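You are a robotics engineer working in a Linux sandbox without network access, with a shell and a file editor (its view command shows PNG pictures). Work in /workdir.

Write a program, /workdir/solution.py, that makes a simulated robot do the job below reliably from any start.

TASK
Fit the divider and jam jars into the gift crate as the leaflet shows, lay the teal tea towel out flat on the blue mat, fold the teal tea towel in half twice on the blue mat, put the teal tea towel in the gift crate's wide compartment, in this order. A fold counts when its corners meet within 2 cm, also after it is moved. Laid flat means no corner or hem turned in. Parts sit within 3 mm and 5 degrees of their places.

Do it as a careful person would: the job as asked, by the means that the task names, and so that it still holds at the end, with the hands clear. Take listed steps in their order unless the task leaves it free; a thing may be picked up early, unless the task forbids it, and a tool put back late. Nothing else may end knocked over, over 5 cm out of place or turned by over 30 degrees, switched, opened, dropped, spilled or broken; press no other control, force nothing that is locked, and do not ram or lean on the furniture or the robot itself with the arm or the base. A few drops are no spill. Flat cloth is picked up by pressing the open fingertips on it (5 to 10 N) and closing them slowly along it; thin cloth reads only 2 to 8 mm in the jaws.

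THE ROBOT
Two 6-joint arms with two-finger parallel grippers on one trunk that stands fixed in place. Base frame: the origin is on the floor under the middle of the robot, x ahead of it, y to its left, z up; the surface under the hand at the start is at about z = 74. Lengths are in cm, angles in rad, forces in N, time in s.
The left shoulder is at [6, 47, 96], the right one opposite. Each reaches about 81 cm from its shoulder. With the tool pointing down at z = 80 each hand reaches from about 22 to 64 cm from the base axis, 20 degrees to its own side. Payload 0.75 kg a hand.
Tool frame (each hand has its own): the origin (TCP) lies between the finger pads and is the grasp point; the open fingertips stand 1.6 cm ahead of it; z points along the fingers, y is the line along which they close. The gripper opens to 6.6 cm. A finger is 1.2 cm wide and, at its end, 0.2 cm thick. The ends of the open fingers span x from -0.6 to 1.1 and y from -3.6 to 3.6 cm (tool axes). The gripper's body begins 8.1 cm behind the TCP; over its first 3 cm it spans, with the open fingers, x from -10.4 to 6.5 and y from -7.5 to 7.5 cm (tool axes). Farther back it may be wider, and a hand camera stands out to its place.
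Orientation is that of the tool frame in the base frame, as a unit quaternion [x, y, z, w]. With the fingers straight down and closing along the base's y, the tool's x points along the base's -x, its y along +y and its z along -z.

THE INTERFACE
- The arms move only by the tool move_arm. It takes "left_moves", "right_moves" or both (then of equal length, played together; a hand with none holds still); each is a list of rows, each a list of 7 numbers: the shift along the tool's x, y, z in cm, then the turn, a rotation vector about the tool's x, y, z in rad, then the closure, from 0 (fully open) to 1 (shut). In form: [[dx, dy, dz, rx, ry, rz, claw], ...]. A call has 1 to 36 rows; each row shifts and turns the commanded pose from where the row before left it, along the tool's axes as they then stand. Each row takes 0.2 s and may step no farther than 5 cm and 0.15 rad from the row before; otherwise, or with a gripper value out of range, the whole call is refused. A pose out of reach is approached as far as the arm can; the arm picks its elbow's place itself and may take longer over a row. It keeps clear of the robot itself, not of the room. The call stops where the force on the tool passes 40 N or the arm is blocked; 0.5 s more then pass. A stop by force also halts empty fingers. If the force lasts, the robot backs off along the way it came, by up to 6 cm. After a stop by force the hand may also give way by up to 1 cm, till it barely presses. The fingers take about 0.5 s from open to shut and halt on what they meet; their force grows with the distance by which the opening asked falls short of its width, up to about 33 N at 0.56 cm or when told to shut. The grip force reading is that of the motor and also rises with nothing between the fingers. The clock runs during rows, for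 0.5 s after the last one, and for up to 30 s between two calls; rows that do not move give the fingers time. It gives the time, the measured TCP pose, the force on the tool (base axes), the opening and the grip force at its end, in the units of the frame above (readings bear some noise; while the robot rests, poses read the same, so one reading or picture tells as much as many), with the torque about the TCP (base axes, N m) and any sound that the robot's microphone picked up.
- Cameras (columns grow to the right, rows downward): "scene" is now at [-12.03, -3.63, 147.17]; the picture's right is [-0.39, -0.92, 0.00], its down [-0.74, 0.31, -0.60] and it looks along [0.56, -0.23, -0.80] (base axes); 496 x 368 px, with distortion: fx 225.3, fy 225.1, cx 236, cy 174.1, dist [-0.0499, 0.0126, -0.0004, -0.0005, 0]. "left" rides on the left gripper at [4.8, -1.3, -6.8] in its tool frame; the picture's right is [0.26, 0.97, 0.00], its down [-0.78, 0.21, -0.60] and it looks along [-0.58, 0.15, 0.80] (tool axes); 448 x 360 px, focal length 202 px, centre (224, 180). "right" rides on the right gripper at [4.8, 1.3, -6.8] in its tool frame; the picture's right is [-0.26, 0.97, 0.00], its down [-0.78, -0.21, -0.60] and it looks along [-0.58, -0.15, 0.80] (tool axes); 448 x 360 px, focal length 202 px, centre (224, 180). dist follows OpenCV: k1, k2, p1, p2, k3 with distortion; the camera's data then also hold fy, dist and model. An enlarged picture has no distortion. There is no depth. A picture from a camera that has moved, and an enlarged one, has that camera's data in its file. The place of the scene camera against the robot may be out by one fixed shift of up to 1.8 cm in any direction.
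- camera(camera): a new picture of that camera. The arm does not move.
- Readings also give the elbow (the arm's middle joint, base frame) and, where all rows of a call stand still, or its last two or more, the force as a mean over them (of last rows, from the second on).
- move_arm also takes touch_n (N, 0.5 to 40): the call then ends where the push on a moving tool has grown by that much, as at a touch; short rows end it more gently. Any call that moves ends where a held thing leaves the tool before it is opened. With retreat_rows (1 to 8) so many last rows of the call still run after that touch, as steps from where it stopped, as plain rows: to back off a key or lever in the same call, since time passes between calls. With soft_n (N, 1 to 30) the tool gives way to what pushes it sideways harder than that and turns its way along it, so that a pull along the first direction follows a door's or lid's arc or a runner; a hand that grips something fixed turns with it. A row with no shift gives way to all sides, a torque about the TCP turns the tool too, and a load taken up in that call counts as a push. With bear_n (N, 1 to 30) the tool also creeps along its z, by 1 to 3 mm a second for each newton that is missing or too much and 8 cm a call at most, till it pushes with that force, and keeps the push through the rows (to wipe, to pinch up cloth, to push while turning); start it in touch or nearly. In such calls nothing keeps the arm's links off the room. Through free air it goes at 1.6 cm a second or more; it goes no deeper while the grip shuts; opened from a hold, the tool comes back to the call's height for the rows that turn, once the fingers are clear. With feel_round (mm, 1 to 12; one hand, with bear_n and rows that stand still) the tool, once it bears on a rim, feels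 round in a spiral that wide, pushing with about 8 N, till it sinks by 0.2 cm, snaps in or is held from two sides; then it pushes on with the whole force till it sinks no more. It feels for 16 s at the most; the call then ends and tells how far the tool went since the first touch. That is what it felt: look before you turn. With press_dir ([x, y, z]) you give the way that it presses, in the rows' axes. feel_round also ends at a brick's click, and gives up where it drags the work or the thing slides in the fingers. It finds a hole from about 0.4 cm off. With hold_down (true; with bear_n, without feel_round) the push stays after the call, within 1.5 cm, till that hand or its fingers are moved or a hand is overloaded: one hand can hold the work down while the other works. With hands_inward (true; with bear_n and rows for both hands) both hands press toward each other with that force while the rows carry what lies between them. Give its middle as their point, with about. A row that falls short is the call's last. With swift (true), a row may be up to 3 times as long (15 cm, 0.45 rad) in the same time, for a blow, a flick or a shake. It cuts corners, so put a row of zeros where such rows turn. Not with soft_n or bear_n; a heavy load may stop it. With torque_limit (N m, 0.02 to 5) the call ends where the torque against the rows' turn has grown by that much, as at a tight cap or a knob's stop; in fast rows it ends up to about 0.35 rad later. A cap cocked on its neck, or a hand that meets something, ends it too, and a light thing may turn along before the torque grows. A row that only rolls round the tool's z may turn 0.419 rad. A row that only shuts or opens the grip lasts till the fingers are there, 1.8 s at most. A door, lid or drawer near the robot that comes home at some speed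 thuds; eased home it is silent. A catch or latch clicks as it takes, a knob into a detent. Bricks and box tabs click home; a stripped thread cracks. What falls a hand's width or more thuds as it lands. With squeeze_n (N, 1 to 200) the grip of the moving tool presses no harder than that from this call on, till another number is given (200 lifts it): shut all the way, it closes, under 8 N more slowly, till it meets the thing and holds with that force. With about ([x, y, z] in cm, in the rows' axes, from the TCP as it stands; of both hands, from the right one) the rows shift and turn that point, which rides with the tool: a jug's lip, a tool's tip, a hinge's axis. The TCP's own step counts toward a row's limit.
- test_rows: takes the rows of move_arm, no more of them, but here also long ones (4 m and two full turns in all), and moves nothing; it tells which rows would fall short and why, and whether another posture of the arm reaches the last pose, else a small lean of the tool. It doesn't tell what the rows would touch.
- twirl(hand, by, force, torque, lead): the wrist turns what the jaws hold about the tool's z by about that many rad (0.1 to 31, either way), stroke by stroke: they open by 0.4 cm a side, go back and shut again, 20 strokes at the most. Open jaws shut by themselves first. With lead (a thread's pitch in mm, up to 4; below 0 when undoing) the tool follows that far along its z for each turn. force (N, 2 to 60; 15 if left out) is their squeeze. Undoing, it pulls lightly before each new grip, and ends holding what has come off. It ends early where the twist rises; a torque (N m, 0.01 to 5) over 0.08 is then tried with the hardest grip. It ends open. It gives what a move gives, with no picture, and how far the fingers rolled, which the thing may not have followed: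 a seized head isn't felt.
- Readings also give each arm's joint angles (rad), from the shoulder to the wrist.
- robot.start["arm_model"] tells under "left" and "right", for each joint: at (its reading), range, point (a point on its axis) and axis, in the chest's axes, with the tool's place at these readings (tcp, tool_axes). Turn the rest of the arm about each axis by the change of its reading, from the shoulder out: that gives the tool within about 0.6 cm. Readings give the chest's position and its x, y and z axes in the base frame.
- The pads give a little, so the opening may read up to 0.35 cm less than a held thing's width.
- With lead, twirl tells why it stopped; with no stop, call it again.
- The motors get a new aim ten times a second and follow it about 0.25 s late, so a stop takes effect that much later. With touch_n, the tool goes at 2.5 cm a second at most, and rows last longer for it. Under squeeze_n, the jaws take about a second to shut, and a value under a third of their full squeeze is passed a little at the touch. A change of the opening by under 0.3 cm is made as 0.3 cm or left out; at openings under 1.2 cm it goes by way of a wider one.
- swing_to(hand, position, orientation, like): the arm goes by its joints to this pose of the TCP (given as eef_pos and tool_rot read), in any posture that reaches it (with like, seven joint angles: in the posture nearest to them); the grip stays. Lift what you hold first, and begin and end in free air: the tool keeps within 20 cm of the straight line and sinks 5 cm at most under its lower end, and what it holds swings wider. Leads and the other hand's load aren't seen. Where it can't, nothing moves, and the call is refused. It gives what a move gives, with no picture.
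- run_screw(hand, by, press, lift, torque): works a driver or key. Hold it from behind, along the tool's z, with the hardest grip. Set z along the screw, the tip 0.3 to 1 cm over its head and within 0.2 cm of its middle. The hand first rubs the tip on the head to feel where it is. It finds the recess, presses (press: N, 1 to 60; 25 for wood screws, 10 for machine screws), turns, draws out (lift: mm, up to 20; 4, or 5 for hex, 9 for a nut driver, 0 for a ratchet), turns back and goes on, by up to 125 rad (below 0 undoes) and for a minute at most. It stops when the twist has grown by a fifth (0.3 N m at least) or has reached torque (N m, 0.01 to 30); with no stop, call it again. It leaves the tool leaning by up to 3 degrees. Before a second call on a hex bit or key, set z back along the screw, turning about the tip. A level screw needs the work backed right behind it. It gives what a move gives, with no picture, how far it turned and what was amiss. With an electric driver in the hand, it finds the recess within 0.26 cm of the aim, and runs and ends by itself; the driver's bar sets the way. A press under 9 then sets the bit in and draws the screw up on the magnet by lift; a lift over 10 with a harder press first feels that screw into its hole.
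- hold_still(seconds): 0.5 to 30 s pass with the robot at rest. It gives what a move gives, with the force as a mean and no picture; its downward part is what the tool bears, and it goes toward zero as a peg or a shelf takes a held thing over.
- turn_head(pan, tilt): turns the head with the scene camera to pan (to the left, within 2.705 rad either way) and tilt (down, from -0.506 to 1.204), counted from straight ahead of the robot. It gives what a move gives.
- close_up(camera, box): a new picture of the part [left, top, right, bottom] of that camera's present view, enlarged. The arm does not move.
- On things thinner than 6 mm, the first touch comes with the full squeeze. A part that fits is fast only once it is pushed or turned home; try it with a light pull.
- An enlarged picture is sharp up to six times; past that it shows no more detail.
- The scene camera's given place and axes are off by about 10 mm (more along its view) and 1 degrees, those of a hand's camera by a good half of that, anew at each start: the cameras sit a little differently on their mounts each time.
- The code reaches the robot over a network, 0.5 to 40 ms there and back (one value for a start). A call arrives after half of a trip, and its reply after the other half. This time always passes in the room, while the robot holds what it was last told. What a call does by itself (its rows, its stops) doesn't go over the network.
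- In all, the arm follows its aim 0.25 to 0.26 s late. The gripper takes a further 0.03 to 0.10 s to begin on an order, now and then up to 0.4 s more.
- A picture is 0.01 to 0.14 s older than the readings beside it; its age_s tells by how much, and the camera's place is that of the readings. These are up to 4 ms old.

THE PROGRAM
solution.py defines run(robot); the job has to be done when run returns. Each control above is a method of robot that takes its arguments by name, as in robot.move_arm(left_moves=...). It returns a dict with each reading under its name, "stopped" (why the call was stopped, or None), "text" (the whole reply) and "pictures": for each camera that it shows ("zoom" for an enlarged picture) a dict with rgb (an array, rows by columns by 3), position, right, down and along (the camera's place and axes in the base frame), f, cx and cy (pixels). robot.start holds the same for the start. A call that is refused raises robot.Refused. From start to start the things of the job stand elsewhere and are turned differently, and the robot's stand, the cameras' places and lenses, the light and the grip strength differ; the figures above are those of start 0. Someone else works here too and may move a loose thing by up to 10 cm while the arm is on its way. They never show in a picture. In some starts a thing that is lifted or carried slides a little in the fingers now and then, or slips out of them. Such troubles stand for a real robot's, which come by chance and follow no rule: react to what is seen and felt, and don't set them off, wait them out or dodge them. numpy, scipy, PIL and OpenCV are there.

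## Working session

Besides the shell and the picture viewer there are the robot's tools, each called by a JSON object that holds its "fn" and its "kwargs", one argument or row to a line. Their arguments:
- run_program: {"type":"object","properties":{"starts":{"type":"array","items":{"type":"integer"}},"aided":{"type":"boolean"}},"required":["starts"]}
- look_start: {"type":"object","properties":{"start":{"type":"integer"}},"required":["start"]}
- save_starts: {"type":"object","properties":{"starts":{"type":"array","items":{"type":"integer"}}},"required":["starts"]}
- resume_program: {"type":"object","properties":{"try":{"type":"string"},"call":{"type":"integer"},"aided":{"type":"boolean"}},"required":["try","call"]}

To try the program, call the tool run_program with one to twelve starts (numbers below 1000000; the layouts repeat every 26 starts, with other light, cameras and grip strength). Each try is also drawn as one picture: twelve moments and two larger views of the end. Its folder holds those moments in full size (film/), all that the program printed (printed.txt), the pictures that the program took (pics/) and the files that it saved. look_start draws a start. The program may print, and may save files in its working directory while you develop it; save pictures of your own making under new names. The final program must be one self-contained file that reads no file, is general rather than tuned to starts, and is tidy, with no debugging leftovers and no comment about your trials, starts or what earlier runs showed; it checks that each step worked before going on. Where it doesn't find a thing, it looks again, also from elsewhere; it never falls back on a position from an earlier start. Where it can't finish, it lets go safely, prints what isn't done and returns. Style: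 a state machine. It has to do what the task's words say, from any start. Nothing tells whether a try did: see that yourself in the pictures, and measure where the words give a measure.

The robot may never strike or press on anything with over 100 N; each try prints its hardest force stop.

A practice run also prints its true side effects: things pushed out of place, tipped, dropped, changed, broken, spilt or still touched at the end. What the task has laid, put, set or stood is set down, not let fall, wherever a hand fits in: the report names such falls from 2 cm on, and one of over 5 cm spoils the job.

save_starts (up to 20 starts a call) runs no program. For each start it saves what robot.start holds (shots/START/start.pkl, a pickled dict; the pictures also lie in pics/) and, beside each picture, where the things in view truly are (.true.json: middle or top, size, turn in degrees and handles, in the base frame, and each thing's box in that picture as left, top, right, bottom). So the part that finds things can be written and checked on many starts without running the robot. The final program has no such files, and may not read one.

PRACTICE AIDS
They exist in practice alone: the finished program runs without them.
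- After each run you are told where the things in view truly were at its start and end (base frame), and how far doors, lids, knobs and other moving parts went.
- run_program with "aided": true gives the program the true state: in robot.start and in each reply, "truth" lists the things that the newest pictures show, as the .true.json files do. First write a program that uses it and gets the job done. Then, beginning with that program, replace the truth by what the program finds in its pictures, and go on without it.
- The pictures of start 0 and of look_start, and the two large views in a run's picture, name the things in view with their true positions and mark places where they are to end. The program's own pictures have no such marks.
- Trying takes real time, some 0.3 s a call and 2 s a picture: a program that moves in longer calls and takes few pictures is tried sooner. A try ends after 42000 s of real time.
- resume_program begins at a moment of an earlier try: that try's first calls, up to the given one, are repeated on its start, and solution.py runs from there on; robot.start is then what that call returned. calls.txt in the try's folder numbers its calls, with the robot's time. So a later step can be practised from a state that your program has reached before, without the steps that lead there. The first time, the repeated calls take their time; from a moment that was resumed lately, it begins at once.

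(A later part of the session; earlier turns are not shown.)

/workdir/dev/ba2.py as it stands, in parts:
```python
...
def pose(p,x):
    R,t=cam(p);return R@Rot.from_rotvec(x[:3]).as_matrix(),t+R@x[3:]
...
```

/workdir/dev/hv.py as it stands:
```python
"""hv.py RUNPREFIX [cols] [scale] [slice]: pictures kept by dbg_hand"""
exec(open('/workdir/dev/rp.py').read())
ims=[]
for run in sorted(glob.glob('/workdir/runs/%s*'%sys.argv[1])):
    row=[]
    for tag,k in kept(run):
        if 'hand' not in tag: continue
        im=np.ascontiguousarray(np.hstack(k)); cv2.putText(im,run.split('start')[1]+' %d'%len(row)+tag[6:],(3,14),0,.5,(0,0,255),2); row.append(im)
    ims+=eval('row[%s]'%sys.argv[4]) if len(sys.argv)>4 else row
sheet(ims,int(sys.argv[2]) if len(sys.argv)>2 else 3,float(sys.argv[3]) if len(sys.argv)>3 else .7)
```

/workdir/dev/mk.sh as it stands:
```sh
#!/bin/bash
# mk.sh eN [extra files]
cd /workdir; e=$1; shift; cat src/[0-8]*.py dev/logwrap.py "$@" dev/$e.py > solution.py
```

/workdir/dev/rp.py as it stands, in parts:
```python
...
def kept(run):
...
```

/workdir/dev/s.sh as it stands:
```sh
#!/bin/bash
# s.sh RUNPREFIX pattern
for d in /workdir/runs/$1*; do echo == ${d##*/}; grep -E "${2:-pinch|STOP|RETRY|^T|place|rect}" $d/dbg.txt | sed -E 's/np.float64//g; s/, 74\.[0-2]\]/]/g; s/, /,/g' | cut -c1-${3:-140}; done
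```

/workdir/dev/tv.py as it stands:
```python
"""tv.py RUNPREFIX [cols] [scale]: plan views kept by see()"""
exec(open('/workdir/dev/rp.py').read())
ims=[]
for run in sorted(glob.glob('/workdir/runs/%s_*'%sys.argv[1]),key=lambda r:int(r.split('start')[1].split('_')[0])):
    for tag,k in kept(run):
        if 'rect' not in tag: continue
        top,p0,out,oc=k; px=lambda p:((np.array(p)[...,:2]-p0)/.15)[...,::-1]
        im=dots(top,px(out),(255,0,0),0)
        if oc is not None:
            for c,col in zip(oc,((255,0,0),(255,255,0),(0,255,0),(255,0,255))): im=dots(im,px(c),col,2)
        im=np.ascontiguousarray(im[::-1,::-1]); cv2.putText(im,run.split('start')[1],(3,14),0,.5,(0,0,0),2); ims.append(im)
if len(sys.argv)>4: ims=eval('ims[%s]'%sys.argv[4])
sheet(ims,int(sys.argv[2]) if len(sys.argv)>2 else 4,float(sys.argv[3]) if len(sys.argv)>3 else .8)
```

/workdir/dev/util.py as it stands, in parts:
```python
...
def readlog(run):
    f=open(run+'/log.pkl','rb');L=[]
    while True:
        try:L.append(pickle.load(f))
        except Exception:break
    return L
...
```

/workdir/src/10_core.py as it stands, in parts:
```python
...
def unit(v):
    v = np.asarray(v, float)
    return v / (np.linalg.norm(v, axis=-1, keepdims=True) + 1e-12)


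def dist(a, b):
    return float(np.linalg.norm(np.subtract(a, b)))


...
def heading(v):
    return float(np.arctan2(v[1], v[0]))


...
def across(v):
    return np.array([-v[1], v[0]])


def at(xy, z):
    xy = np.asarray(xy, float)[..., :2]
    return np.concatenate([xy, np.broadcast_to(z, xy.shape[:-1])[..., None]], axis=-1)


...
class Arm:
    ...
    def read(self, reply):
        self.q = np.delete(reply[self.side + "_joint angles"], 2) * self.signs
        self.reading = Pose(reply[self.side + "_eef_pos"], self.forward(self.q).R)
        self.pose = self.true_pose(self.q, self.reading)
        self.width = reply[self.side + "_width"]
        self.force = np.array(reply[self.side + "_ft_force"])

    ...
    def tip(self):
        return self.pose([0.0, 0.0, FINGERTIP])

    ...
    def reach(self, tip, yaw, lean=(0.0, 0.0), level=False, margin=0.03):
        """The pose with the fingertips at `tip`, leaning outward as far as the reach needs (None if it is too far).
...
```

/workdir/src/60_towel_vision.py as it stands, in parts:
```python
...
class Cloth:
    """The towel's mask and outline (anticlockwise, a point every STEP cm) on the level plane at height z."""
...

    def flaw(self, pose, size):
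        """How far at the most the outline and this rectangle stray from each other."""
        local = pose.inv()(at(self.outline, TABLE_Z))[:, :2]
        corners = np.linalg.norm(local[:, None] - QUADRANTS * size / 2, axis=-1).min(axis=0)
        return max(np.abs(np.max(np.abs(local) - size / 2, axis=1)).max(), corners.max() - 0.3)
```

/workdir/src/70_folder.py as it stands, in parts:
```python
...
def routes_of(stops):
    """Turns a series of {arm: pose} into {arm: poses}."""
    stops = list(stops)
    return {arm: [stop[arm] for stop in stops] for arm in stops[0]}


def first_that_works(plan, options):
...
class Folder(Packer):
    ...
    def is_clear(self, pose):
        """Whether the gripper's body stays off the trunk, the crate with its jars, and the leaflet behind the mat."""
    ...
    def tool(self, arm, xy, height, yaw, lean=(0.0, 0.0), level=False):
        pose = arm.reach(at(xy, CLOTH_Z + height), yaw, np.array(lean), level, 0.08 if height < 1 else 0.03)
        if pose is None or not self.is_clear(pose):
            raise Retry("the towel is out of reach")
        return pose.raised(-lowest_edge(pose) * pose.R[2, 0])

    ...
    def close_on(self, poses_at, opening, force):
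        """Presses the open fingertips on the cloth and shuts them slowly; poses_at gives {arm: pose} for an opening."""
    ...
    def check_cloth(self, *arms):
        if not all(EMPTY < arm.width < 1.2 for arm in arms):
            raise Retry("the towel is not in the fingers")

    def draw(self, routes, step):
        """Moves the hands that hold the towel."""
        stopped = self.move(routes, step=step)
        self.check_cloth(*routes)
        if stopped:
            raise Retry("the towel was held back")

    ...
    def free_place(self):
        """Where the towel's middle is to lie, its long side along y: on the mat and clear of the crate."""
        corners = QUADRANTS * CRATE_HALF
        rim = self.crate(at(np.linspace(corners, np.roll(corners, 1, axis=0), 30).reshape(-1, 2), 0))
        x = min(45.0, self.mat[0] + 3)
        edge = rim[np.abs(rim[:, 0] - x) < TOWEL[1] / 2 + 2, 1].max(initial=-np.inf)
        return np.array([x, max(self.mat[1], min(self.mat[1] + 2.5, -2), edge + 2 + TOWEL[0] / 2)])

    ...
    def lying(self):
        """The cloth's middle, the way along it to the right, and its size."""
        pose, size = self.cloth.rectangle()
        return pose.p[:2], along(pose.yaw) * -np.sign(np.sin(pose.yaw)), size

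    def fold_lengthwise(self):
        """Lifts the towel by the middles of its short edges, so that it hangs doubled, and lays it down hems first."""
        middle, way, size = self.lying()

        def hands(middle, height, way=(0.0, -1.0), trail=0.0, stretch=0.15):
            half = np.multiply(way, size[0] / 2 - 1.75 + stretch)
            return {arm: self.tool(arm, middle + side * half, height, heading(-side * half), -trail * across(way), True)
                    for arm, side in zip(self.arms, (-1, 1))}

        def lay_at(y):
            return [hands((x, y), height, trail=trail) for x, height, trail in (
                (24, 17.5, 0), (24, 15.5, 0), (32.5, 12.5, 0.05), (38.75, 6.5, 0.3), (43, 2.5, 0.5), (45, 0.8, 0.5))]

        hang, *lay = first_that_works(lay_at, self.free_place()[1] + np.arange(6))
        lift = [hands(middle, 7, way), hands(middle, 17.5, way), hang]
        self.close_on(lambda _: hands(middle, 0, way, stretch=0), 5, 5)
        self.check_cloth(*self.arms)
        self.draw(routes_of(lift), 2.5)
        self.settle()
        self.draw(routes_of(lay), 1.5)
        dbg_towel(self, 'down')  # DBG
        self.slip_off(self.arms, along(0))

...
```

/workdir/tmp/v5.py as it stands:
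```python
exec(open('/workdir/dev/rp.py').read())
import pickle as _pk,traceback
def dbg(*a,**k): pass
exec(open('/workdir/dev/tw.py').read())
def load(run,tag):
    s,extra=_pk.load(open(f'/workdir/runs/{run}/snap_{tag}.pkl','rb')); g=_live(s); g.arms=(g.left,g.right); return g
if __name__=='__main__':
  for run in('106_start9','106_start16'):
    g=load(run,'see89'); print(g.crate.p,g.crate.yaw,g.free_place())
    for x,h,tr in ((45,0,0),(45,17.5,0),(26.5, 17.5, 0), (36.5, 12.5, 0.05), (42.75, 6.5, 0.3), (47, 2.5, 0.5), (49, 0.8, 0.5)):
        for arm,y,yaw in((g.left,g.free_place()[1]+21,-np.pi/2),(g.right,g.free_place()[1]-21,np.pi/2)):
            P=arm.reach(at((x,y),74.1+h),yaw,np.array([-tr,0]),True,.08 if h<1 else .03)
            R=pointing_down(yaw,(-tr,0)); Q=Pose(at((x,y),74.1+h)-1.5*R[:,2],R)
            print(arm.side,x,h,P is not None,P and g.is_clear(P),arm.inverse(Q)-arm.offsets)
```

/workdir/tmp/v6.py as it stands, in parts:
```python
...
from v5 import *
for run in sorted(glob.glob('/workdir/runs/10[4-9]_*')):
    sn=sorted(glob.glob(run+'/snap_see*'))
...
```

View /workdir/tmp/m.png

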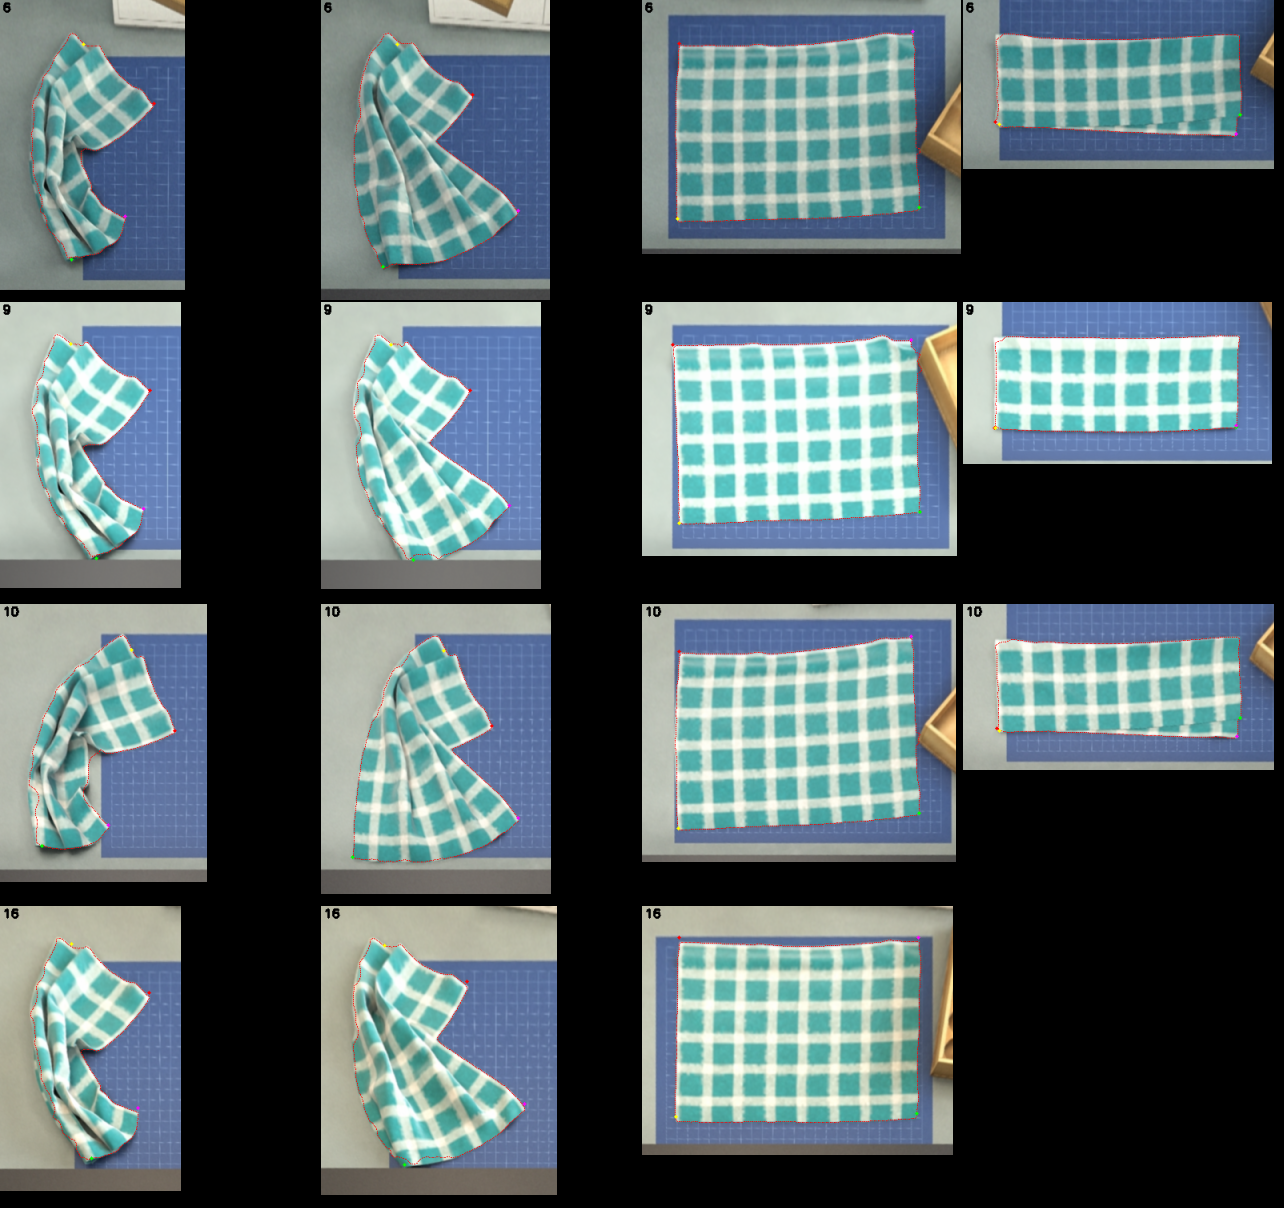

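```bash
cd /workdir && cat > tmp/v7.py <<'EOF'
import sys; sys.path.insert(0,'/workdir/tmp')
from v5 import *
for run in sorted(glob.glob('/workdir/runs/%s_*'%sys.argv[1])):
    sn=sorted(glob.glob(run+'/snap_see*'))
    if not sn: continue
    g=load(run.split('/')[-1],sn[0].split('snap_')[1][:-4]); L=readlog(run); prev=None
    def oc(i,d):
        while 0<=i<len(L):
            if L[i][2].get('pictures'):
                t=[t for t in L[i][2].get('truth') or [] if 'towel' in t['name']]
                if t: return np.array(t[0]['own_corners'])
            i+=d
    for i,(n,k,r,t) in enumerate(L):
        if n=='move_arm' and 'bear_n' in k and 'left_moves' in k and 'right_moves' in k and k['left_moves'][-1][6]>.5 and len(k['left_moves'])>10:
            a0,a1=oc(i,-1),oc(i,1); out=[]
            for arm in g.arms:
                res=[]
                for rr in(prev,r):
                    arm.read(rr); y=arm.pose.R[:,1]; y=y*np.sign(y[0]); res+=[y[2],arm.tip[0],arm.tip[2]-74]
                far,near=(0,1) if arm is g.left else (3,2)
                out+=['%s far-up %.3f x %.1f z %.2f -> %.3f x %.1f z %.2f mid %.1f far %.1f near %.1f |'%(arm.side[0],*res,(a0[far,0]+a0[near,0])/2,a1[far,0]-a0[far,0],a1[near,0]-a0[near,0])]
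            print(run[14:],i,*out)
        if 'left_width' in r: prev=r
EOF
python3 tmp/v7.py '10[679]'
```

```text
106_start10 92 l far-up 0.003 x 44.9 z 0.94 -> 0.011 x 45.1 z 0.29 mid 45.2 far -2.4 near 1.5 | r far-up 0.003 x 48.2 z 0.86 -> 0.017 x 48.5 z 0.32 mid 48.4 far -0.2 near 1.7 |
106_start6 92 l far-up -0.005 x 46.0 z 0.89 -> 0.018 x 46.6 z 0.26 mid 46.5 far -1.7 near 1.7 | r far-up -0.002 x 44.9 z 1.00 -> 0.008 x 45.1 z 0.17 mid 45.6 far -2.0 near 2.0 |
107_start10 92 l far-up 0.001 x 43.5 z 1.00 -> 0.010 x 43.7 z 0.34 mid 43.8 far -2.3 near 1.2 | r far-up 0.002 x 48.0 z 0.90 -> 0.006 x 48.0 z 0.30 mid 49.0 far 0.0 near 2.7 |
107_start16 92 l far-up 0.001 x 40.2 z 0.81 -> 0.003 x 40.3 z 0.26 mid 41.5 far -0.6 near 2.6 | r far-up -0.008 x 41.1 z 0.77 -> -0.002 x 41.2 z 0.15 mid 42.5 far -0.3 near 2.9 |
107_start6 92 l far-up -0.002 x 45.8 z 0.89 -> 0.006 x 45.9 z 0.22 mid 46.3 far -2.1 near 1.6 | r far-up -0.003 x 48.8 z 1.00 -> 0.009 x 49.1 z 0.26 mid 49.3 far -0.4 near 1.6 |
107_start9 92 l far-up -0.004 x 44.1 z 1.00 -> 0.002 x 44.2 z 0.22 mid 45.8 far -1.9 near 1.9 | r far-up -0.001 x 50.0 z 1.00 -> 0.021 x 50.7 z 0.20 mid 49.5 far -1.3 near 2.4 |
109_start10 96 l far-up 0.000 x 42.6 z 0.93 -> 0.013 x 42.8 z 0.27 mid 43.0 far -2.3 near 1.3 | r far-up -0.001 x 44.5 z 0.87 -> 0.010 x 44.6 z 0.26 mid 45.8 far -1.1 near 2.8 |
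109_start6 96 l far-up -0.001 x 43.2 z 1.02 -> 0.018 x 43.7 z 0.31 mid 43.6 far -2.0 near 1.3 | r far-up -0.005 x 44.3 z 0.97 -> 0.003 x 44.5 z 0.24 mid 45.8 far -1.0 near 2.5 |
109_start9 96 l far-up -0.003 x 45.0 z 1.10 -> 0.001 x 45.0 z 0.29 mid 45.3 far -2.0 near 1.9 | r far-up 0.003 x 46.6 z 1.07 -> 0.022 x 47.0 z 0.27 mid 46.8 far -1.0 near 2.2 |
```

```bash
cd /workdir && python3 - <<'EOF'
import re
p='src/60_towel_vision.py'; s=open(p).read()
s=s.replace('''    def flaw(self, pose, size):''','''    def quad(self, way):
        """The outermost points [near, far] at the start and at the end of the cloth, which runs along `way`."""
        return np.array([[self.outline[np.argmax(self.outline @ (end * way + side * across(way)))]
                          for side in (-1, 1)] for end in (-1, 1)])

    def flaw(self, pose, size):''')
open(p,'w').write(s)
p='src/70_folder.py'; s=open(p).read()
a=s.index('        middle, way, size = self.lying()\n\n        def hands'); b=s.index('        self.check_cloth(*self.arms)\n        self.draw(routes_of(lift)')
s=s[:a]+'''        left, right = self.cloth.quad(self.lying()[1]).mean(axis=1)
        middle, way = (left + right) / 2, unit(right - left)

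        def hands(middle, height, way=(0.0, -1.0), trail=0.0, stretch=0.15):
            half = np.multiply(way, dist(left, right) / 2 - 1.6 + stretch)
            return {arm: self.tool(arm, middle + side * half, height, heading(-side * half), -trail * across(way), True)
                    for arm, side in zip(self.arms, (-1, 1))}

        def lay_at(y):
            return [hands((x, y), height, trail=trail) for x, height, trail in (
                (24, 17.5, 0), (24, 15.5, 0), (32.5, 12.5, 0.05), (38.75, 6.5, 0.3), (43, 2.5, 0.5), (45, 0.8, 0.5))]

        hang, *lay = first_that_works(lay_at, self.free_place()[1] + np.arange(6))
        lift = [hands(middle, 7, way), hands(middle, 17.5, way), hang]
        self.close_on(lambda _: hands(middle, 0, way, stretch=0), 5, 6)
'''+s[b:]
open(p,'w').write(s)
EOF
cat > tmp/v8.py <<'EOF'
import sys; sys.path.insert(0,'/workdir/tmp')
from v5 import *
for run in sorted(glob.glob('/workdir/runs/10[679]_*')):
    K=[k for t,k in kept(run) if 'view' in t]
    K=[k for t,k in kept(run) if 'rect' in t]
    top,p0,out,oc=K[2]
    C=Cloth.__new__(Cloth); C.outline=out
    q=C.quad(np.array([0,-1.]))
    print(run[14:],(q-oc[[[1,0],[2,3]]][...,:2]).reshape(-1).round(1), q.mean(1)[:,0]-oc[[[1,0],[2,3]]].mean(1)[:,0])
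g=load('109_start16','see93'); print(g.crate.p,g.crate.yaw,g.free_place(),g.mat)
for x,y,h,tr in ((42,-23.7,0,0),(24,-23,17.5,0),(43,-23,2.5,.5),(45,-23,.8,.5),(45,-18,.8,.5)):
    P=g.right.reach(at((x,y),74.1+h),np.pi/2,np.array([-tr,0]),True,.08 if h<1 else .03); print(x,y,h,P is not None,P and g.is_clear(P))
EOF
python3 tmp/v8.py
```

```text
106_start10 [-0.1 -0.1 -0.3 -0.2 -0.2  0.1 -0.5 -0. ] [-0.17 -0.36]
106_start16 [-0.9 -0.1 -2.1 -0.1 -0.7  0.   0.6 -1.7] [-1.52 -0.07]
106_start6 [-0.1 -0.2 -0.6 -0.2 -0.3  0.2 -0.5  0.1] [-0.33 -0.43]
106_start9 [ 0.1 -0.3 -0.4 -0.2 -0.1  0.3 -1.   0.1] [-0.18 -0.51]
107_start10 [-0.1 -0.2 -0.4 -0.2 -0.2  0.1 -0.6  0. ] [-0.25 -0.37]
107_start16 [-0.9 -0.2 -1.  -0.2 -0.8  0.1 -1.  -0.2] [-0.93 -0.92]
107_start6 [-0.1  0.  -0.5 -0.2 -0.4  0.2 -1.5 -2. ] [-0.32 -0.95]
107_start9 [-0.1 -0.2 -0.5 -0.2 -0.1  0.2 -0.3 -0.3] [-0.27 -0.21]
109_start10 [-0.1 -0.1 -0.5 -0.2 -0.   0.  -0.4 -0. ] [-0.3  -0.21]
109_start16 [-0.8 -0.1 -1.1 -0.2 -0.8  0.1 -1.  -0.1] [-0.96 -0.89]
109_start6 [-0.4 -0.  -0.6  0.  -0.3  0.1 -0.5  0.2] [-0.51 -0.43]
109_start9 [ 0.  -0.1 -0.4 -0.3  0.1  0.2 -0.3  0.1] [-0.19 -0.1 ]
[ 45.63 -44.32  73.97] -1.7205303462098307 [42.03 -2.  ] [39.03 -2.14]
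42 -23.7 0 True False
24 -23 17.5 True True
43 -23 2.5 True True
45 -23 0.8 True True
45 -18 0.8 True True
```

```bash
cd /workdir && python3 - <<'EOF'
p='src/70_folder.py'; s=open(p).read()
a=s.index('        def hands(middle'); b=s.index('        self.check_cloth(*self.arms)\n        self.draw(routes_of(lift)')
s=s[:a]+'''        def plan(option):
            flip, y = option

            def hands(middle, height, way=(0.0, -1.0), trail=0.0, stretch=0.15):
                half = np.multiply(way, dist(left, right) / 2 - 1.6 + stretch)
                return {arm: self.tool(arm, middle + side * half, height, heading(way) + yaw, -trail * across(way), True)
                        for arm, side, yaw in zip(self.arms, (-1, 1), (0, flip))}

            return hands(middle, 0, way, stretch=0), [hands(middle, 7, way), hands(middle, 17.5, way), hands((24, y), 17.5)], [
                hands((x, y), height, trail=trail) for x, height, trail in (
                    (24, 15.5, 0), (32.5, 12.5, 0.05), (38.75, 6.5, 0.3), (43, 2.5, 0.5), (45, 0.8, 0.5))]

        gather, lift, lay = first_that_works(plan, list(itertools.product((np.pi, 0), self.free_place()[1] + np.arange(6))))
        self.close_on(lambda _: gather, 5, 6)
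'''+s[b:]
open(p,'w').write(s)
EOF
bash dev/mk.sh e57 dev/tw.py
```

```text
(no output)
```

{"fn": "run_program", "kwargs": {
  "starts": [6,10,16,1,2,5,7,12],
  "aided": true
}}

```text
start 6: the program ran to its end; ended at 186 s after 112 calls; force stops 0; side effects: none; picture: runs/110_start6/film.png
truly, at the start (base frame, cm): crate divider middle [43.1, -50.1, 77.0], turned 58.0 degrees; strawberry jam jar middle [45.6, -37.7, 78.0], turned 58.0 degrees; quince jam jar middle [38.5, -40.9, 78.0], turned 58.0 degrees; gooseberry jam jar middle [53.2, -42.6, 78.0], turned 58.0 degrees; rhubarb jam jar middle [53.3, -50.4, 78.0], turned 58.0 degrees; blackberry jam jar middle [45.9, -45.6, 78.0], turned 58.0 degrees; teal tea towel middle [46.9, 21.2, 75.5], its own corners [[56.6, 5.7, 74.1], [67.7, 18.8, 74.1], [27.4, 21.1, 74.1], [35.4, 11.0, 74.1]], 37% lying open; blue mat top [45.0, -7.0, 74.0], turned -90.0 degrees; gift crate's wide compartment top [46.3, -45.0, 74.6], turned 58.0 degrees; gift crate middle [44.4, -48.0, 76.1], turned 58.0 degrees
truly, at the end (base frame, cm): crate divider middle [43.1, -50.1, 77.0], turned 58.0 degrees; strawberry jam jar middle [45.6, -37.7, 78.0], turned 58.0 degrees; quince jam jar middle [38.5, -40.9, 78.0], turned 58.0 degrees; gooseberry jam jar middle [53.2, -42.6, 78.0], turned 58.0 degrees; rhubarb jam jar middle [53.3, -50.4, 78.0], turned 58.0 degrees; blackberry jam jar middle [45.9, -45.6, 78.0], turned 58.0 degrees; teal tea towel middle [37.9, -3.4, 74.2], its own corners [[30.4, 19.6, 74.1], [30.4, 19.3, 74.3], [30.4, -25.9, 74.2], [30.5, -26.0, 74.1]], 50% lying open; blue mat top [45.0, -7.0, 74.0], turned -90.0 degrees; gift crate's wide compartment top [46.3, -45.0, 74.6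], turned 58.0 degrees; gift crate middle [44.4, -48.0, 76.1], turned 58.0 degrees

start 10: the program ran to its end; ended at 190 s after 113 calls; force stops 0; side effects: none; picture: runs/110_start10/film.png
truly, at the start (base frame, cm): crate divider middle [47.2, -48.4, 77.0], turned 140.0 degrees; strawberry jam jar middle [35.3, -44.3, 78.0], turned 140.0 degrees; quince jam jar middle [37.5, -51.7, 78.0], turned 140.0 degrees; gooseberry jam jar middle [41.1, -37.4, 78.0], turned 140.0 degrees; rhubarb jam jar middle [48.8, -38.3, 78.0], turned 140.0 degrees; blackberry jam jar middle [43.2, -45.0, 78.0], turned 140.0 degrees; teal tea towel middle [44.0, 22.9, 75.5], its own corners [[47.5, 5.0, 74.1], [62.6, 13.2, 74.1], [25.8, 29.9, 74.1], [29.7, 17.5, 74.1]], 37% lying open; blue mat top [45.0, -7.0, 74.0], turned -90.0 degrees; gift crate's wide compartment top [42.6, -44.5, 74.6], turned 140.0 degrees; gift crate middle [45.3, -46.8, 76.1], turned 140.0 degrees
truly, at the end (base frame, cm): crate divider middle [47.2, -48.4, 77.0], turned 140.0 degrees; strawberry jam jar middle [35.3, -44.3, 78.0], turned 140.0 degrees; quince jam jar middle [37.5, -51.7, 78.0], turned 140.0 degrees; gooseberry jam jar middle [41.1, -37.4, 78.0], turned 140.0 degrees; rhubarb jam jar middle [48.8, -38.3, 78.0], turned 140.0 degrees; blackberry jam jar middle [43.2, -45.0, 78.0], turned 140.0 degrees; teal tea towel middle [37.5, -2.0, 74.2], its own corners [[29.6, 20.7, 74.1], [29.6, 20.7, 74.3], [30.2, -24.6, 74.3], [30.2, -24.9, 74.1]], 51% lying open; blue mat top [45.0, -7.0, 74.0], turned -90.0 degrees; gift crate's wide compartment top [42.6, -44.5, 74.6], turned 140.0 degrees; gift crate middle [45.3, -46.8, 76.1], turned 140.0 degrees

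start 16: the program ran to its end; ended at 194 s after 112 calls; force stops 0; side effects: none; picture: runs/110_start16/film.png
truly, at the start (base frame, cm): crate divider middle [47.0, -41.7, 77.0], turned -99.0 degrees; strawberry jam jar middle [49.7, -54.1, 78.0], turned -99.0 degrees; quince jam jar middle [54.9, -48.3, 78.0], turned -99.0 degrees; gooseberry jam jar middle [40.8, -52.7, 78.0], turned -99.0 degrees; rhubarb jam jar middle [37.5, -45.7, 78.0], turned -99.0 degrees; blackberry jam jar middle [46.2, -47.0, 78.0], turned -99.0 degrees; teal tea towel middle [42.2, 23.7, 75.5], its own corners [[54.1, 9.9, 74.1], [63.2, 24.4, 74.1], [23.0, 20.7, 74.1], [32.5, 12.0, 74.1]], 37% lying open; blue mat top [40.0, -2.0, 74.0], turned -90.0 degrees; gift crate's wide compartment top [46.1, -47.7, 74.6], turned -99.0 degrees; gift crate middle [46.6, -44.2, 76.1], turned -99.0 degrees
truly, at the end (base frame, cm): crate divider middle [47.0, -41.7, 77.0], turned -99.0 degrees; strawberry jam jar middle [49.7, -54.1, 78.0], turned -99.0 degrees; quince jam jar middle [54.9, -48.3, 78.0], turned -99.0 degrees; gooseberry jam jar middle [40.8, -52.7, 78.0], turned -99.0 degrees; rhubarb jam jar middle [37.5, -45.7, 78.0], turned -99.0 degrees; blackberry jam jar middle [46.2, -47.0, 78.0], turned -99.0 degrees; teal tea towel middle [38.0, -1.9, 74.2], its own corners [[30.4, 20.7, 74.1], [30.5, 20.9, 74.2], [30.5, -24.3, 74.3], [30.4, -24.8, 74.1]], 51% lying open; blue mat top [40.0, -2.0, 74.0], turned -90.0 degrees; gift crate's wide compartment top [46.1, -47.7, 74.6], turned -99.0 degrees; gift crate middle [46.6, -44.2, 76.1], turned -99.0 degrees

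start 1: the program ran to its end; ended at 188 s after 113 calls; force stops 0; side effects: none; picture: runs/110_start1/film.png
truly, at the start (base frame, cm): crate divider middle [37.8, -46.5, 77.0], turned -14.0 degrees; strawberry jam jar middle [50.3, -44.9, 78.0], turned -14.0 degrees; quince jam jar middle [45.0, -39.2, 78.0], turned -14.0 degrees; gooseberry jam jar middle [48.2, -53.7, 78.0], turned -14.0 degrees; rhubarb jam jar middle [40.8, -56.3, 78.0], turned -14.0 degrees; blackberry jam jar middle [42.9, -47.8, 78.0], turned -14.0 degrees; teal tea towel middle [44.0, 20.8, 75.5], its own corners [[54.7, 6.0, 74.1], [65.0, 19.7, 74.1], [24.6, 19.6, 74.1], [32.3, 9.9, 74.1]], 37% lying open; blue mat top [45.0, -7.0, 74.0], turned -90.0 degrees; gift crate's wide compartment top [43.7, -47.9, 74.6], turned -14.0 degrees; gift crate middle [40.2, -47.1, 76.1], turned -14.0 degrees
truly, at the end (base frame, cm): crate divider middle [37.8, -46.5, 77.0], turned -14.0 degrees; strawberry jam jar middle [50.3, -44.9, 78.0], turned -14.0 degrees; quince jam jar middle [45.0, -39.2, 78.0], turned -14.0 degrees; gooseberry jam jar middle [48.2, -53.7, 78.0], turned -14.0 degrees; rhubarb jam jar middle [40.8, -56.3, 78.0], turned -14.0 degrees; blackberry jam jar middle [42.9, -47.8, 78.0], turned -14.0 degrees; teal tea towel middle [37.6, -4.7, 74.2], its own corners [[29.7, 18.1, 74.1], [29.7, 18.1, 74.3], [30.3, -27.3, 74.3], [30.2, -27.7, 74.1]], 51% lying open; blue mat top [45.0, -7.0, 74.0], turned -90.0 degrees; gift crate's wide compartment top [43.7, -47.9, 74.6], turned -14.0 degrees; gift crate middle [40.2, -47.1, 76.1], turned -14.0 degrees

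start 2: the program ran to its end; ended at 190 s after 112 calls; force stops 0; side effects: none; picture: runs/110_start2/film.png
truly, at the start (base frame, cm): crate divider middle [50.6, -40.5, 77.0], turned -5.0 degrees; strawberry jam jar middle [62.7, -37.0, 78.0], turned -5.0 degrees; quince jam jar middle [56.6, -32.2, 78.0], turned -5.0 degrees; gooseberry jam jar middle [62.0, -45.9, 78.0], turned -5.0 degrees; rhubarb jam jar middle [55.2, -49.7, 78.0], turned -5.0 degrees; blackberry jam jar middle [55.9, -40.9, 78.0], turned -5.0 degrees; teal tea towel middle [47.5, 28.4, 75.5], its own corners [[52.0, 10.7, 74.1], [66.6, 19.8, 74.1], [28.9, 34.3, 74.1], [33.5, 22.2, 74.1]], 37% lying open; blue mat top [45.0, 3.0, 74.0], turned -90.0 degrees; gift crate's wide compartment top [56.7, -41.0, 74.6], turned -5.0 degrees; gift crate middle [53.1, -40.7, 76.1], turned -5.0 degrees
truly, at the end (base frame, cm): crate divider middle [50.6, -40.5, 77.0], turned -5.0 degrees; strawberry jam jar middle [62.7, -37.0, 78.0], turned -5.0 degrees; quince jam jar middle [56.6, -32.2, 78.0], turned -5.0 degrees; gooseberry jam jar middle [62.0, -45.9, 78.0], turned -5.0 degrees; rhubarb jam jar middle [55.2, -49.7, 78.0], turned -5.0 degrees; blackberry jam jar middle [55.9, -40.9, 78.0], turned -5.0 degrees; teal tea towel middle [37.7, 3.9, 74.2], its own corners [[30.0, 26.8, 74.1], [29.9, 26.7, 74.3], [30.2, -18.6, 74.3], [30.3, -19.0, 74.1]], 51% lying open; blue mat top [45.0, 3.0, 74.0], turned -90.0 degrees; gift crate's wide compartment top [56.7, -41.0, 74.6], turned -5.0 degrees; gift crate middle [53.1, -40.7, 76.1], turned -5.0 degrees

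start 5: the program ran to its end; ended at 192 s after 112 calls; force stops 0; side effects: none; picture: runs/110_start5/film.png
truly, at the start (base frame, cm): crate divider middle [48.3, -49.6, 77.0], turned -99.0 degrees; strawberry jam jar middle [50.9, -62.0, 78.0], turned -99.0 degrees; quince jam jar middle [56.1, -56.3, 78.0], turned -99.0 degrees; gooseberry jam jar middle [42.0, -60.6, 78.0], turned -99.0 degrees; rhubarb jam jar middle [38.8, -53.5, 78.0], turned -99.0 degrees; blackberry jam jar middle [47.5, -54.9, 78.0], turned -99.0 degrees; teal tea towel middle [44.6, 22.6, 75.5], its own corners [[52.3, 6.1, 74.1], [65.0, 17.6, 74.1], [25.3, 25.0, 74.1], [32.0, 13.9, 74.1]], 37% lying open; blue mat top [45.0, -7.0, 74.0], turned -90.0 degrees; gift crate's wide compartment top [47.3, -55.6, 74.6], turned -99.0 degrees; gift crate middle [47.9, -52.1, 76.1], turned -99.0 degrees
truly, at the end (base frame, cm): crate divider middle [48.3, -49.6, 77.0], turned -99.0 degrees; strawberry jam jar middle [50.9, -62.0, 78.0], turned -99.0 degrees; quince jam jar middle [56.1, -56.3, 78.0], turned -99.0 degrees; gooseberry jam jar middle [42.0, -60.6, 78.0], turned -99.0 degrees; rhubarb jam jar middle [38.8, -53.5, 78.0], turned -99.0 degrees; blackberry jam jar middle [47.5, -54.9, 78.0], turned -99.0 degrees; teal tea towel middle [37.5, -4.6, 74.2], its own corners [[29.6, 18.2, 74.1], [29.6, 18.0, 74.3], [30.3, -27.4, 74.4], [29.8, -27.1, 74.1]], 51% lying open; blue mat top [45.0, -7.0, 74.0], turned -90.0 degrees; gift crate's wide compartment top [47.3, -55.6, 74.6], turned -99.0 degrees; gift crate middle [47.9, -52.1, 76.1], turned -99.0 degrees

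start 7: the program ran to its end; ended at 190 s after 113 calls; force stops 0; side effects: none; picture: runs/110_start7/film.png
truly, at the start (base frame, cm): crate divider middle [53.8, -39.8, 77.0], turned -86.0 degrees; strawberry jam jar middle [59.1, -51.3, 78.0], turned -86.0 degrees; quince jam jar middle [63.0, -44.5, 78.0], turned -86.0 degrees; gooseberry jam jar middle [50.2, -51.9, 78.0], turned -86.0 degrees; rhubarb jam jar middle [45.4, -45.7, 78.0], turned -86.0 degrees; blackberry jam jar middle [54.2, -45.1, 78.0], turned -86.0 degrees; teal tea towel middle [40.3, 27.7, 75.4], its own corners [[51.6, 13.1, 74.1], [61.3, 27.3, 74.1], [20.9, 25.6, 74.1], [29.0, 16.1, 74.1]], 37% lying open; blue mat top [45.0, 3.0, 74.0], turned -90.0 degrees; gift crate's wide compartment top [54.2, -45.9, 74.6], turned -86.0 degrees; gift crate middle [54.0, -42.3, 76.1], turned -86.0 degrees
truly, at the end (base frame, cm): crate divider middle [53.8, -39.8, 77.0], turned -86.0 degrees; strawberry jam jar middle [59.1, -51.3, 78.0], turned -86.0 degrees; quince jam jar middle [63.0, -44.5, 78.0], turned -86.0 degrees; gooseberry jam jar middle [50.2, -51.9, 78.0], turned -86.0 degrees; rhubarb jam jar middle [45.4, -45.7, 78.0], turned -86.0 degrees; blackberry jam jar middle [54.2, -45.1, 78.0], turned -86.0 degrees; teal tea towel middle [37.5, 2.7, 74.2], its own corners [[30.0, 25.7, 74.1], [29.6, 25.4, 74.2], [29.9, -19.8, 74.3], [29.8, -20.0, 74.1]], 50% lying open; blue mat top [45.0, 3.0, 74.0], turned -90.0 degrees; gift crate's wide compartment top [54.2, -45.9, 74.6], turned -86.0 degrees; gift crate middle [54.0, -42.3, 76.1], turned -86.0 degrees

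start 12: the program ran to its end; ended at 196 s after 112 calls; force stops 0; side effects: none; picture: runs/110_start12/film.png
truly, at the start (base frame, cm): crate divider middle [45.8, -45.3, 77.0], turned -103.0 degrees; strawberry jam jar middle [47.7, -57.8, 78.0], turned -103.0 degrees; quince jam jar middle [53.3, -52.4, 78.0], turned -103.0 degrees; gooseberry jam jar middle [38.9, -55.8, 78.0], turned -103.0 degrees; rhubarb jam jar middle [36.1, -48.5, 78.0], turned -103.0 degrees; blackberry jam jar middle [44.7, -50.4, 78.0], turned -103.0 degrees; teal tea towel middle [48.3, 22.9, 75.5], its own corners [[52.8, 5.2, 74.1], [67.4, 14.2, 74.1], [29.7, 28.8, 74.1], [34.4, 16.7, 74.1]], 37% lying open; blue mat top [45.0, -7.0, 74.0], turned -90.0 degrees; gift crate's wide compartment top [44.5, -51.2, 74.6], turned -103.0 degrees; gift crate middle [45.3, -47.7, 76.1], turned -103.0 degrees
truly, at the end (base frame, cm): crate divider middle [45.8, -45.3, 77.0], turned -103.0 degrees; strawberry jam jar middle [47.7, -57.8, 78.0], turned -103.0 degrees; quince jam jar middle [53.3, -52.4, 78.0], turned -103.0 degrees; gooseberry jam jar middle [38.9, -55.8, 78.0], turned -103.0 degrees; rhubarb jam jar middle [36.1, -48.5, 78.0], turned -103.0 degrees; blackberry jam jar middle [44.7, -50.4, 78.0], turned -103.0 degrees; teal tea towel middle [37.3, -2.0, 74.2], its own corners [[29.8, 21.2, 74.1], [29.6, 20.2, 74.2], [31.5, -25.0, 74.1], [28.2, -23.8, 74.2]], 52% lying open; blue mat top [45.0, -7.0, 74.0], turned -90.0 degrees; gift crate's wide compartment top [44.5, -51.2, 74.6], turned -103.0 degrees; gift crate middle [45.3, -47.7, 76.1], turned -103.0 degrees
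```

```bash
cd /workdir && python3 tmp/v7.py 110; bash dev/s.sh 110 'STOP|RETRY|^T.*(flat|strip)' 200; python3 dev/tv.py 110 4 0.8 '[i for i in range(len(ims))][0]:' 
```

```text
110_start1 96 l far-up 0.004 x 45.0 z 1.10 -> 0.007 x 45.0 z 0.26 mid 45.1 far -1.6 near 1.9 | r far-up -0.001 x 45.9 z 1.07 -> 0.016 x 46.3 z 0.25 mid 45.9 far -1.0 near 3.0 |
110_start10 96 l far-up -0.002 x 44.9 z 0.92 -> 0.007 x 45.0 z 0.29 mid 45.1 far -1.9 near 1.9 | r far-up -0.006 x 45.4 z 0.85 -> -0.002 x 45.6 z 0.27 mid 46.0 far -1.5 near 2.2 |
110_start12 96 l far-up -0.005 x 45.2 z 0.84 -> 0.008 x 45.4 z 0.27 mid 45.2 far -2.2 near 2.0 | r far-up -0.011 x 48.5 z 0.84 -> 0.010 x 48.8 z 0.22 mid 48.8 far 0.1 near 3.0 |
110_start16 96 l far-up 0.004 x 42.1 z 0.76 -> 0.012 x 42.3 z 0.27 mid 42.9 far -1.9 near 1.8 | r far-up 0.008 x 42.4 z 0.90 -> 0.008 x 42.3 z 0.12 mid 43.2 far -1.7 near 2.1 |
110_start2 96 l far-up -0.007 x 45.0 z 1.01 -> 0.008 x 45.3 z 0.29 mid 45.2 far -1.9 near 2.0 | r far-up -0.000 x 45.5 z 0.96 -> 0.007 x 45.6 z 0.08 mid 45.5 far -1.8 near 2.1 |
110_start5 96 l far-up 0.003 x 45.2 z 0.96 -> 0.014 x 45.3 z 0.49 mid 45.4 far -1.9 near 1.7 | r far-up -0.002 x 44.8 z 0.88 -> 0.005 x 44.9 z 0.42 mid 45.0 far -2.0 near 2.0 |
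110_start6 96 l far-up 0.005 x 45.7 z 0.98 -> 0.020 x 46.1 z 0.24 mid 45.9 far -1.7 near 1.9 | r far-up 0.002 x 46.7 z 1.02 -> 0.007 x 46.8 z 0.18 mid 47.2 far -1.6 near 1.6 |
110_start7 96 l far-up -0.001 x 45.4 z 0.83 -> 0.005 x 45.4 z 0.26 mid 45.2 far -1.5 near 1.9 | r far-up -0.003 x 45.5 z 0.78 -> 0.008 x 45.7 z 0.21 mid 45.5 far -1.3 near 2.5 |
== 110_start1
T 93 flat w 6.04 6.01 top 74.6 open 0.99 [[61.8,17.7],[28.4,17.3],[29.2,-27.8],[62.5,-27.8]] gaps []
STOP stopped in row 19 (left hand): the held thing left the tool; the commanded pose is now the measured one [0.74,0.69]
T 113 strip w 2.53 2.46 top 75.5 open 0.51 [[29.7,18.1],[29.7,18.1,74.3],[30.3,-27.3,74.3],[30.2,-27.7]] gaps [0.2,0.5]
== 110_start10
T 93 flat w 6.03 6.03 top 74.6 open 0.99 [[61.9,20.3],[28.4,19.9],[29.4,-25.2],[62.6,-24.8]] gaps []
STOP stopped in row 18 (left hand): the held thing left the tool; the commanded pose is now the measured one [1.02,1.17]
T 113 strip w 2.46 2.52 top 75.6 open 0.51 [[29.6,20.7],[29.6,20.7,74.3],[30.2,-24.6,74.3],[30.2,-24.9]] gaps [0.2,0.4]
== 110_start12
T 93 flat w 6.02 5.98 top 75.5 open 0.96 [[62.0,16.9,74.3],[28.5,14.3],[33.2,-30.2,74.8],[64.3,-26.1]] gaps []
T 112 strip w 2.48 2.48 top 75.7 open 0.52 [[29.8,21.2],[29.6,20.2],[31.5,-25.0],[28.2,-23.8]] gaps [1.0,3.5]
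== 110_start16
T 93 flat w 6.03 5.97 top 74.9 open 0.98 [[59.7,19.3],[26.1,20.1],[26.7,-25.3],[59.8,-24.6]] gaps []
T 112 strip w 2.51 2.48 top 75.4 open 0.51 [[30.4,20.7],[30.5,20.9],[30.5,-24.3,74.3],[30.4,-24.8]] gaps [0.2,0.5]
== 110_start2
T 93 flat w 6.05 5.95 top 75.0 open 0.99 [[62.1,24.3],[28.4,25.1],[29.0,-20.2],[62.1,-20.0]] gaps []
T 112 strip w 2.53 2.52 top 75.3 open 0.51 [[30.0,26.8],[29.9,26.7,74.3],[30.2,-18.6,74.3],[30.3,-19.0]] gaps [0.2,0.5]
== 110_start5
T 93 flat w 5.98 6.05 top 75.0 open 1.0 [[62.1,17.7],[28.6,18.1],[28.5,-27.2],[61.5,-27.3]] gaps []
T 112 strip w 2.52 2.56 top 75.3 open 0.51 [[29.6,18.2],[29.6,18.0,74.3],[30.3,-27.4,74.4],[29.8,-27.1]] gaps [0.3,0.7]
== 110_start6
T 93 flat w 6.04 5.94 top 75.2 open 0.99 [[62.6,18.4],[29.1,17.1],[31.1,-27.8],[63.2,-26.6]] gaps []
T 112 strip w 2.48 2.54 top 75.4 open 0.5 [[30.4,19.6],[30.4,19.3,74.3],[30.4,-25.9],[30.5,-26.0]] gaps [0.4,0.2]
== 110_start7
T 93 flat w 6.0 6.04 top 74.6 open 0.99 [[61.9,25.9],[28.6,25.6],[28.9,-19.3],[62.0,-19.7]] gaps []
STOP stopped in row 19 (right hand): the held thing left the tool; the commanded pose is now the measured one [0.72,0.75]
T 113 strip w 2.51 2.53 top 75.7 open 0.5 [[30.0,25.7],[29.6,25.4],[29.9,-19.8,74.3],[29.8,-20.0]] gaps [0.5,0.3]
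```

```bash
cd /workdir && sed -i 's/10\[4-9\]_\*/%s_*/; s/glob.glob(\x27\/workdir\/runs\/%s_\*\x27)/glob.glob(\x27\/workdir\/runs\/%s_*\x27%sys.argv[1])/' tmp/v6.py && python3 tmp/v6.py 110; bash dev/s.sh 110 'pinch r|laid' 130 | grep -v 'lean 0.00'; python3 dev/hv.py 110 2 1.0 '3:7:2'
```

```text
110_start1 84 4 l outer-up -0.002 z 0.24 -> -0.028 z 0.21 yaw 1.5 drag 2.4 len 33.4 | r outer-up 0.004 z 0.73 -> -0.012 z 0.28 yaw 1.6 drag 1.9 len 33.3 |
110_start10 84 4 l outer-up -0.010 z 0.70 -> -0.029 z 0.36 yaw 1.5 drag 2.4 len 33.5 | r outer-up 0.000 z 1.02 -> -0.016 z 0.32 yaw 1.6 drag 2.5 len 33.2 |
110_start12 84 4 l outer-up -0.000 z 0.84 -> -0.022 z 0.17 yaw 1.5 drag 2.2 len 33.6 | r outer-up 0.002 z 0.54 -> -0.013 z 0.33 yaw 1.6 drag 6.1 len 31.4 |
110_start16 84 4 l outer-up -0.012 z 0.40 -> -0.033 z 0.39 yaw 1.5 drag 2.6 len 33.6 | r outer-up 0.005 z 1.01 -> -0.015 z 0.14 yaw 1.6 drag 2.3 len 33.1 |
110_start2 84 4 l outer-up -0.008 z 0.74 -> -0.036 z 0.38 yaw 1.5 drag 2.3 len 33.7 | r outer-up -0.005 z 0.60 -> -0.014 z 0.02 yaw 1.6 drag 2.1 len 33.1 |
110_start5 84 4 l outer-up -0.011 z 0.86 -> -0.026 z 0.52 yaw 1.5 drag 2.8 len 33.5 | r outer-up 0.003 z 0.64 -> -0.026 z 0.55 yaw 1.6 drag 2.8 len 33.0 |
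110_start6 84 4 l outer-up 0.003 z 0.47 -> -0.024 z 0.16 yaw 1.5 drag 2.4 len 33.5 | r outer-up -0.000 z 0.95 -> -0.010 z 0.21 yaw 1.6 drag 4.0 len 32.1 |
110_start7 84 4 l outer-up -0.002 z 0.64 -> -0.021 z 0.25 yaw 1.5 drag 0.9 len 33.3 | r outer-up -0.009 z 0.36 -> -0.029 z 0.20 yaw 1.6 drag 0.9 len 33.1 |
== 110_start1
pinch right 0.33 [ 0.88 -0.28  0.12] lean 0.10
T 79 laid w 0.21 0.31 top 76.4 open 0.9 [[56.1,18.1],[26.0,17.1],[27.3,-27.9],[56.5,-27.8]] gaps []
== 110_start10
pinch right 0.24 [ 0.72 -0.23  0.01] lean 0.12
T 79 laid w 0.24 0.24 top 76.4 open 0.9 [[56.0,20.7],[26.0,19.8],[26.9,-25.3],[56.2,-24.6]] gaps []
== 110_start12
pinch right 0.32 [ 0.88 -0.32  0.04] lean 0.12
T 79 laid w 0.21 0.32 top 76.5 open 0.91 [[56.3,17.6],[26.3,17.3],[27.0,-27.8],[56.3,-27.2]] gaps []
== 110_start16
pinch right 0.36 [ 0.94 -0.22  0.14] lean 0.12
T 79 laid w 0.23 0.23 top 76.8 open 0.9 [[54.0,20.9],[23.5,19.9],[24.4,-25.0],[53.7,-24.5]] gaps []
== 110_start2
pinch right 0.24 [ 0.79 -0.23  0.1 ] lean 0.12
T 79 laid w 0.22 0.24 top 76.0 open 0.91 [[56.2,25.4],[26.1,25.1],[26.9,-20.0],[56.4,-19.5]] gaps []
== 110_start5
pinch right 0.18 [1.05 0.37 0.31] lean 0.14
T 79 laid w 0.22 0.18 top 76.6 open 0.89 [[56.0,17.7],[25.8,17.6],[25.7,-27.5],[56.2,-27.1]] gaps []
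== 110_start6
pinch right 0.23 [ 0.81 -0.29  0.08] lean 0.12
T 79 laid w 0.23 0.23 top 76.6 open 0.91 [[56.7,18.9],[26.7,18.8],[27.1,-26.2],[56.4,-25.9]] gaps []
== 110_start7
pinch right 0.25 [ 0.77 -0.35  0.09] lean 0.08
T 79 laid w 0.23 0.25 top 76.4 open 0.86 [[56.1,25.9],[27.7,25.3],[28.0,-20.0],[56.1,-19.7]] gaps []
```

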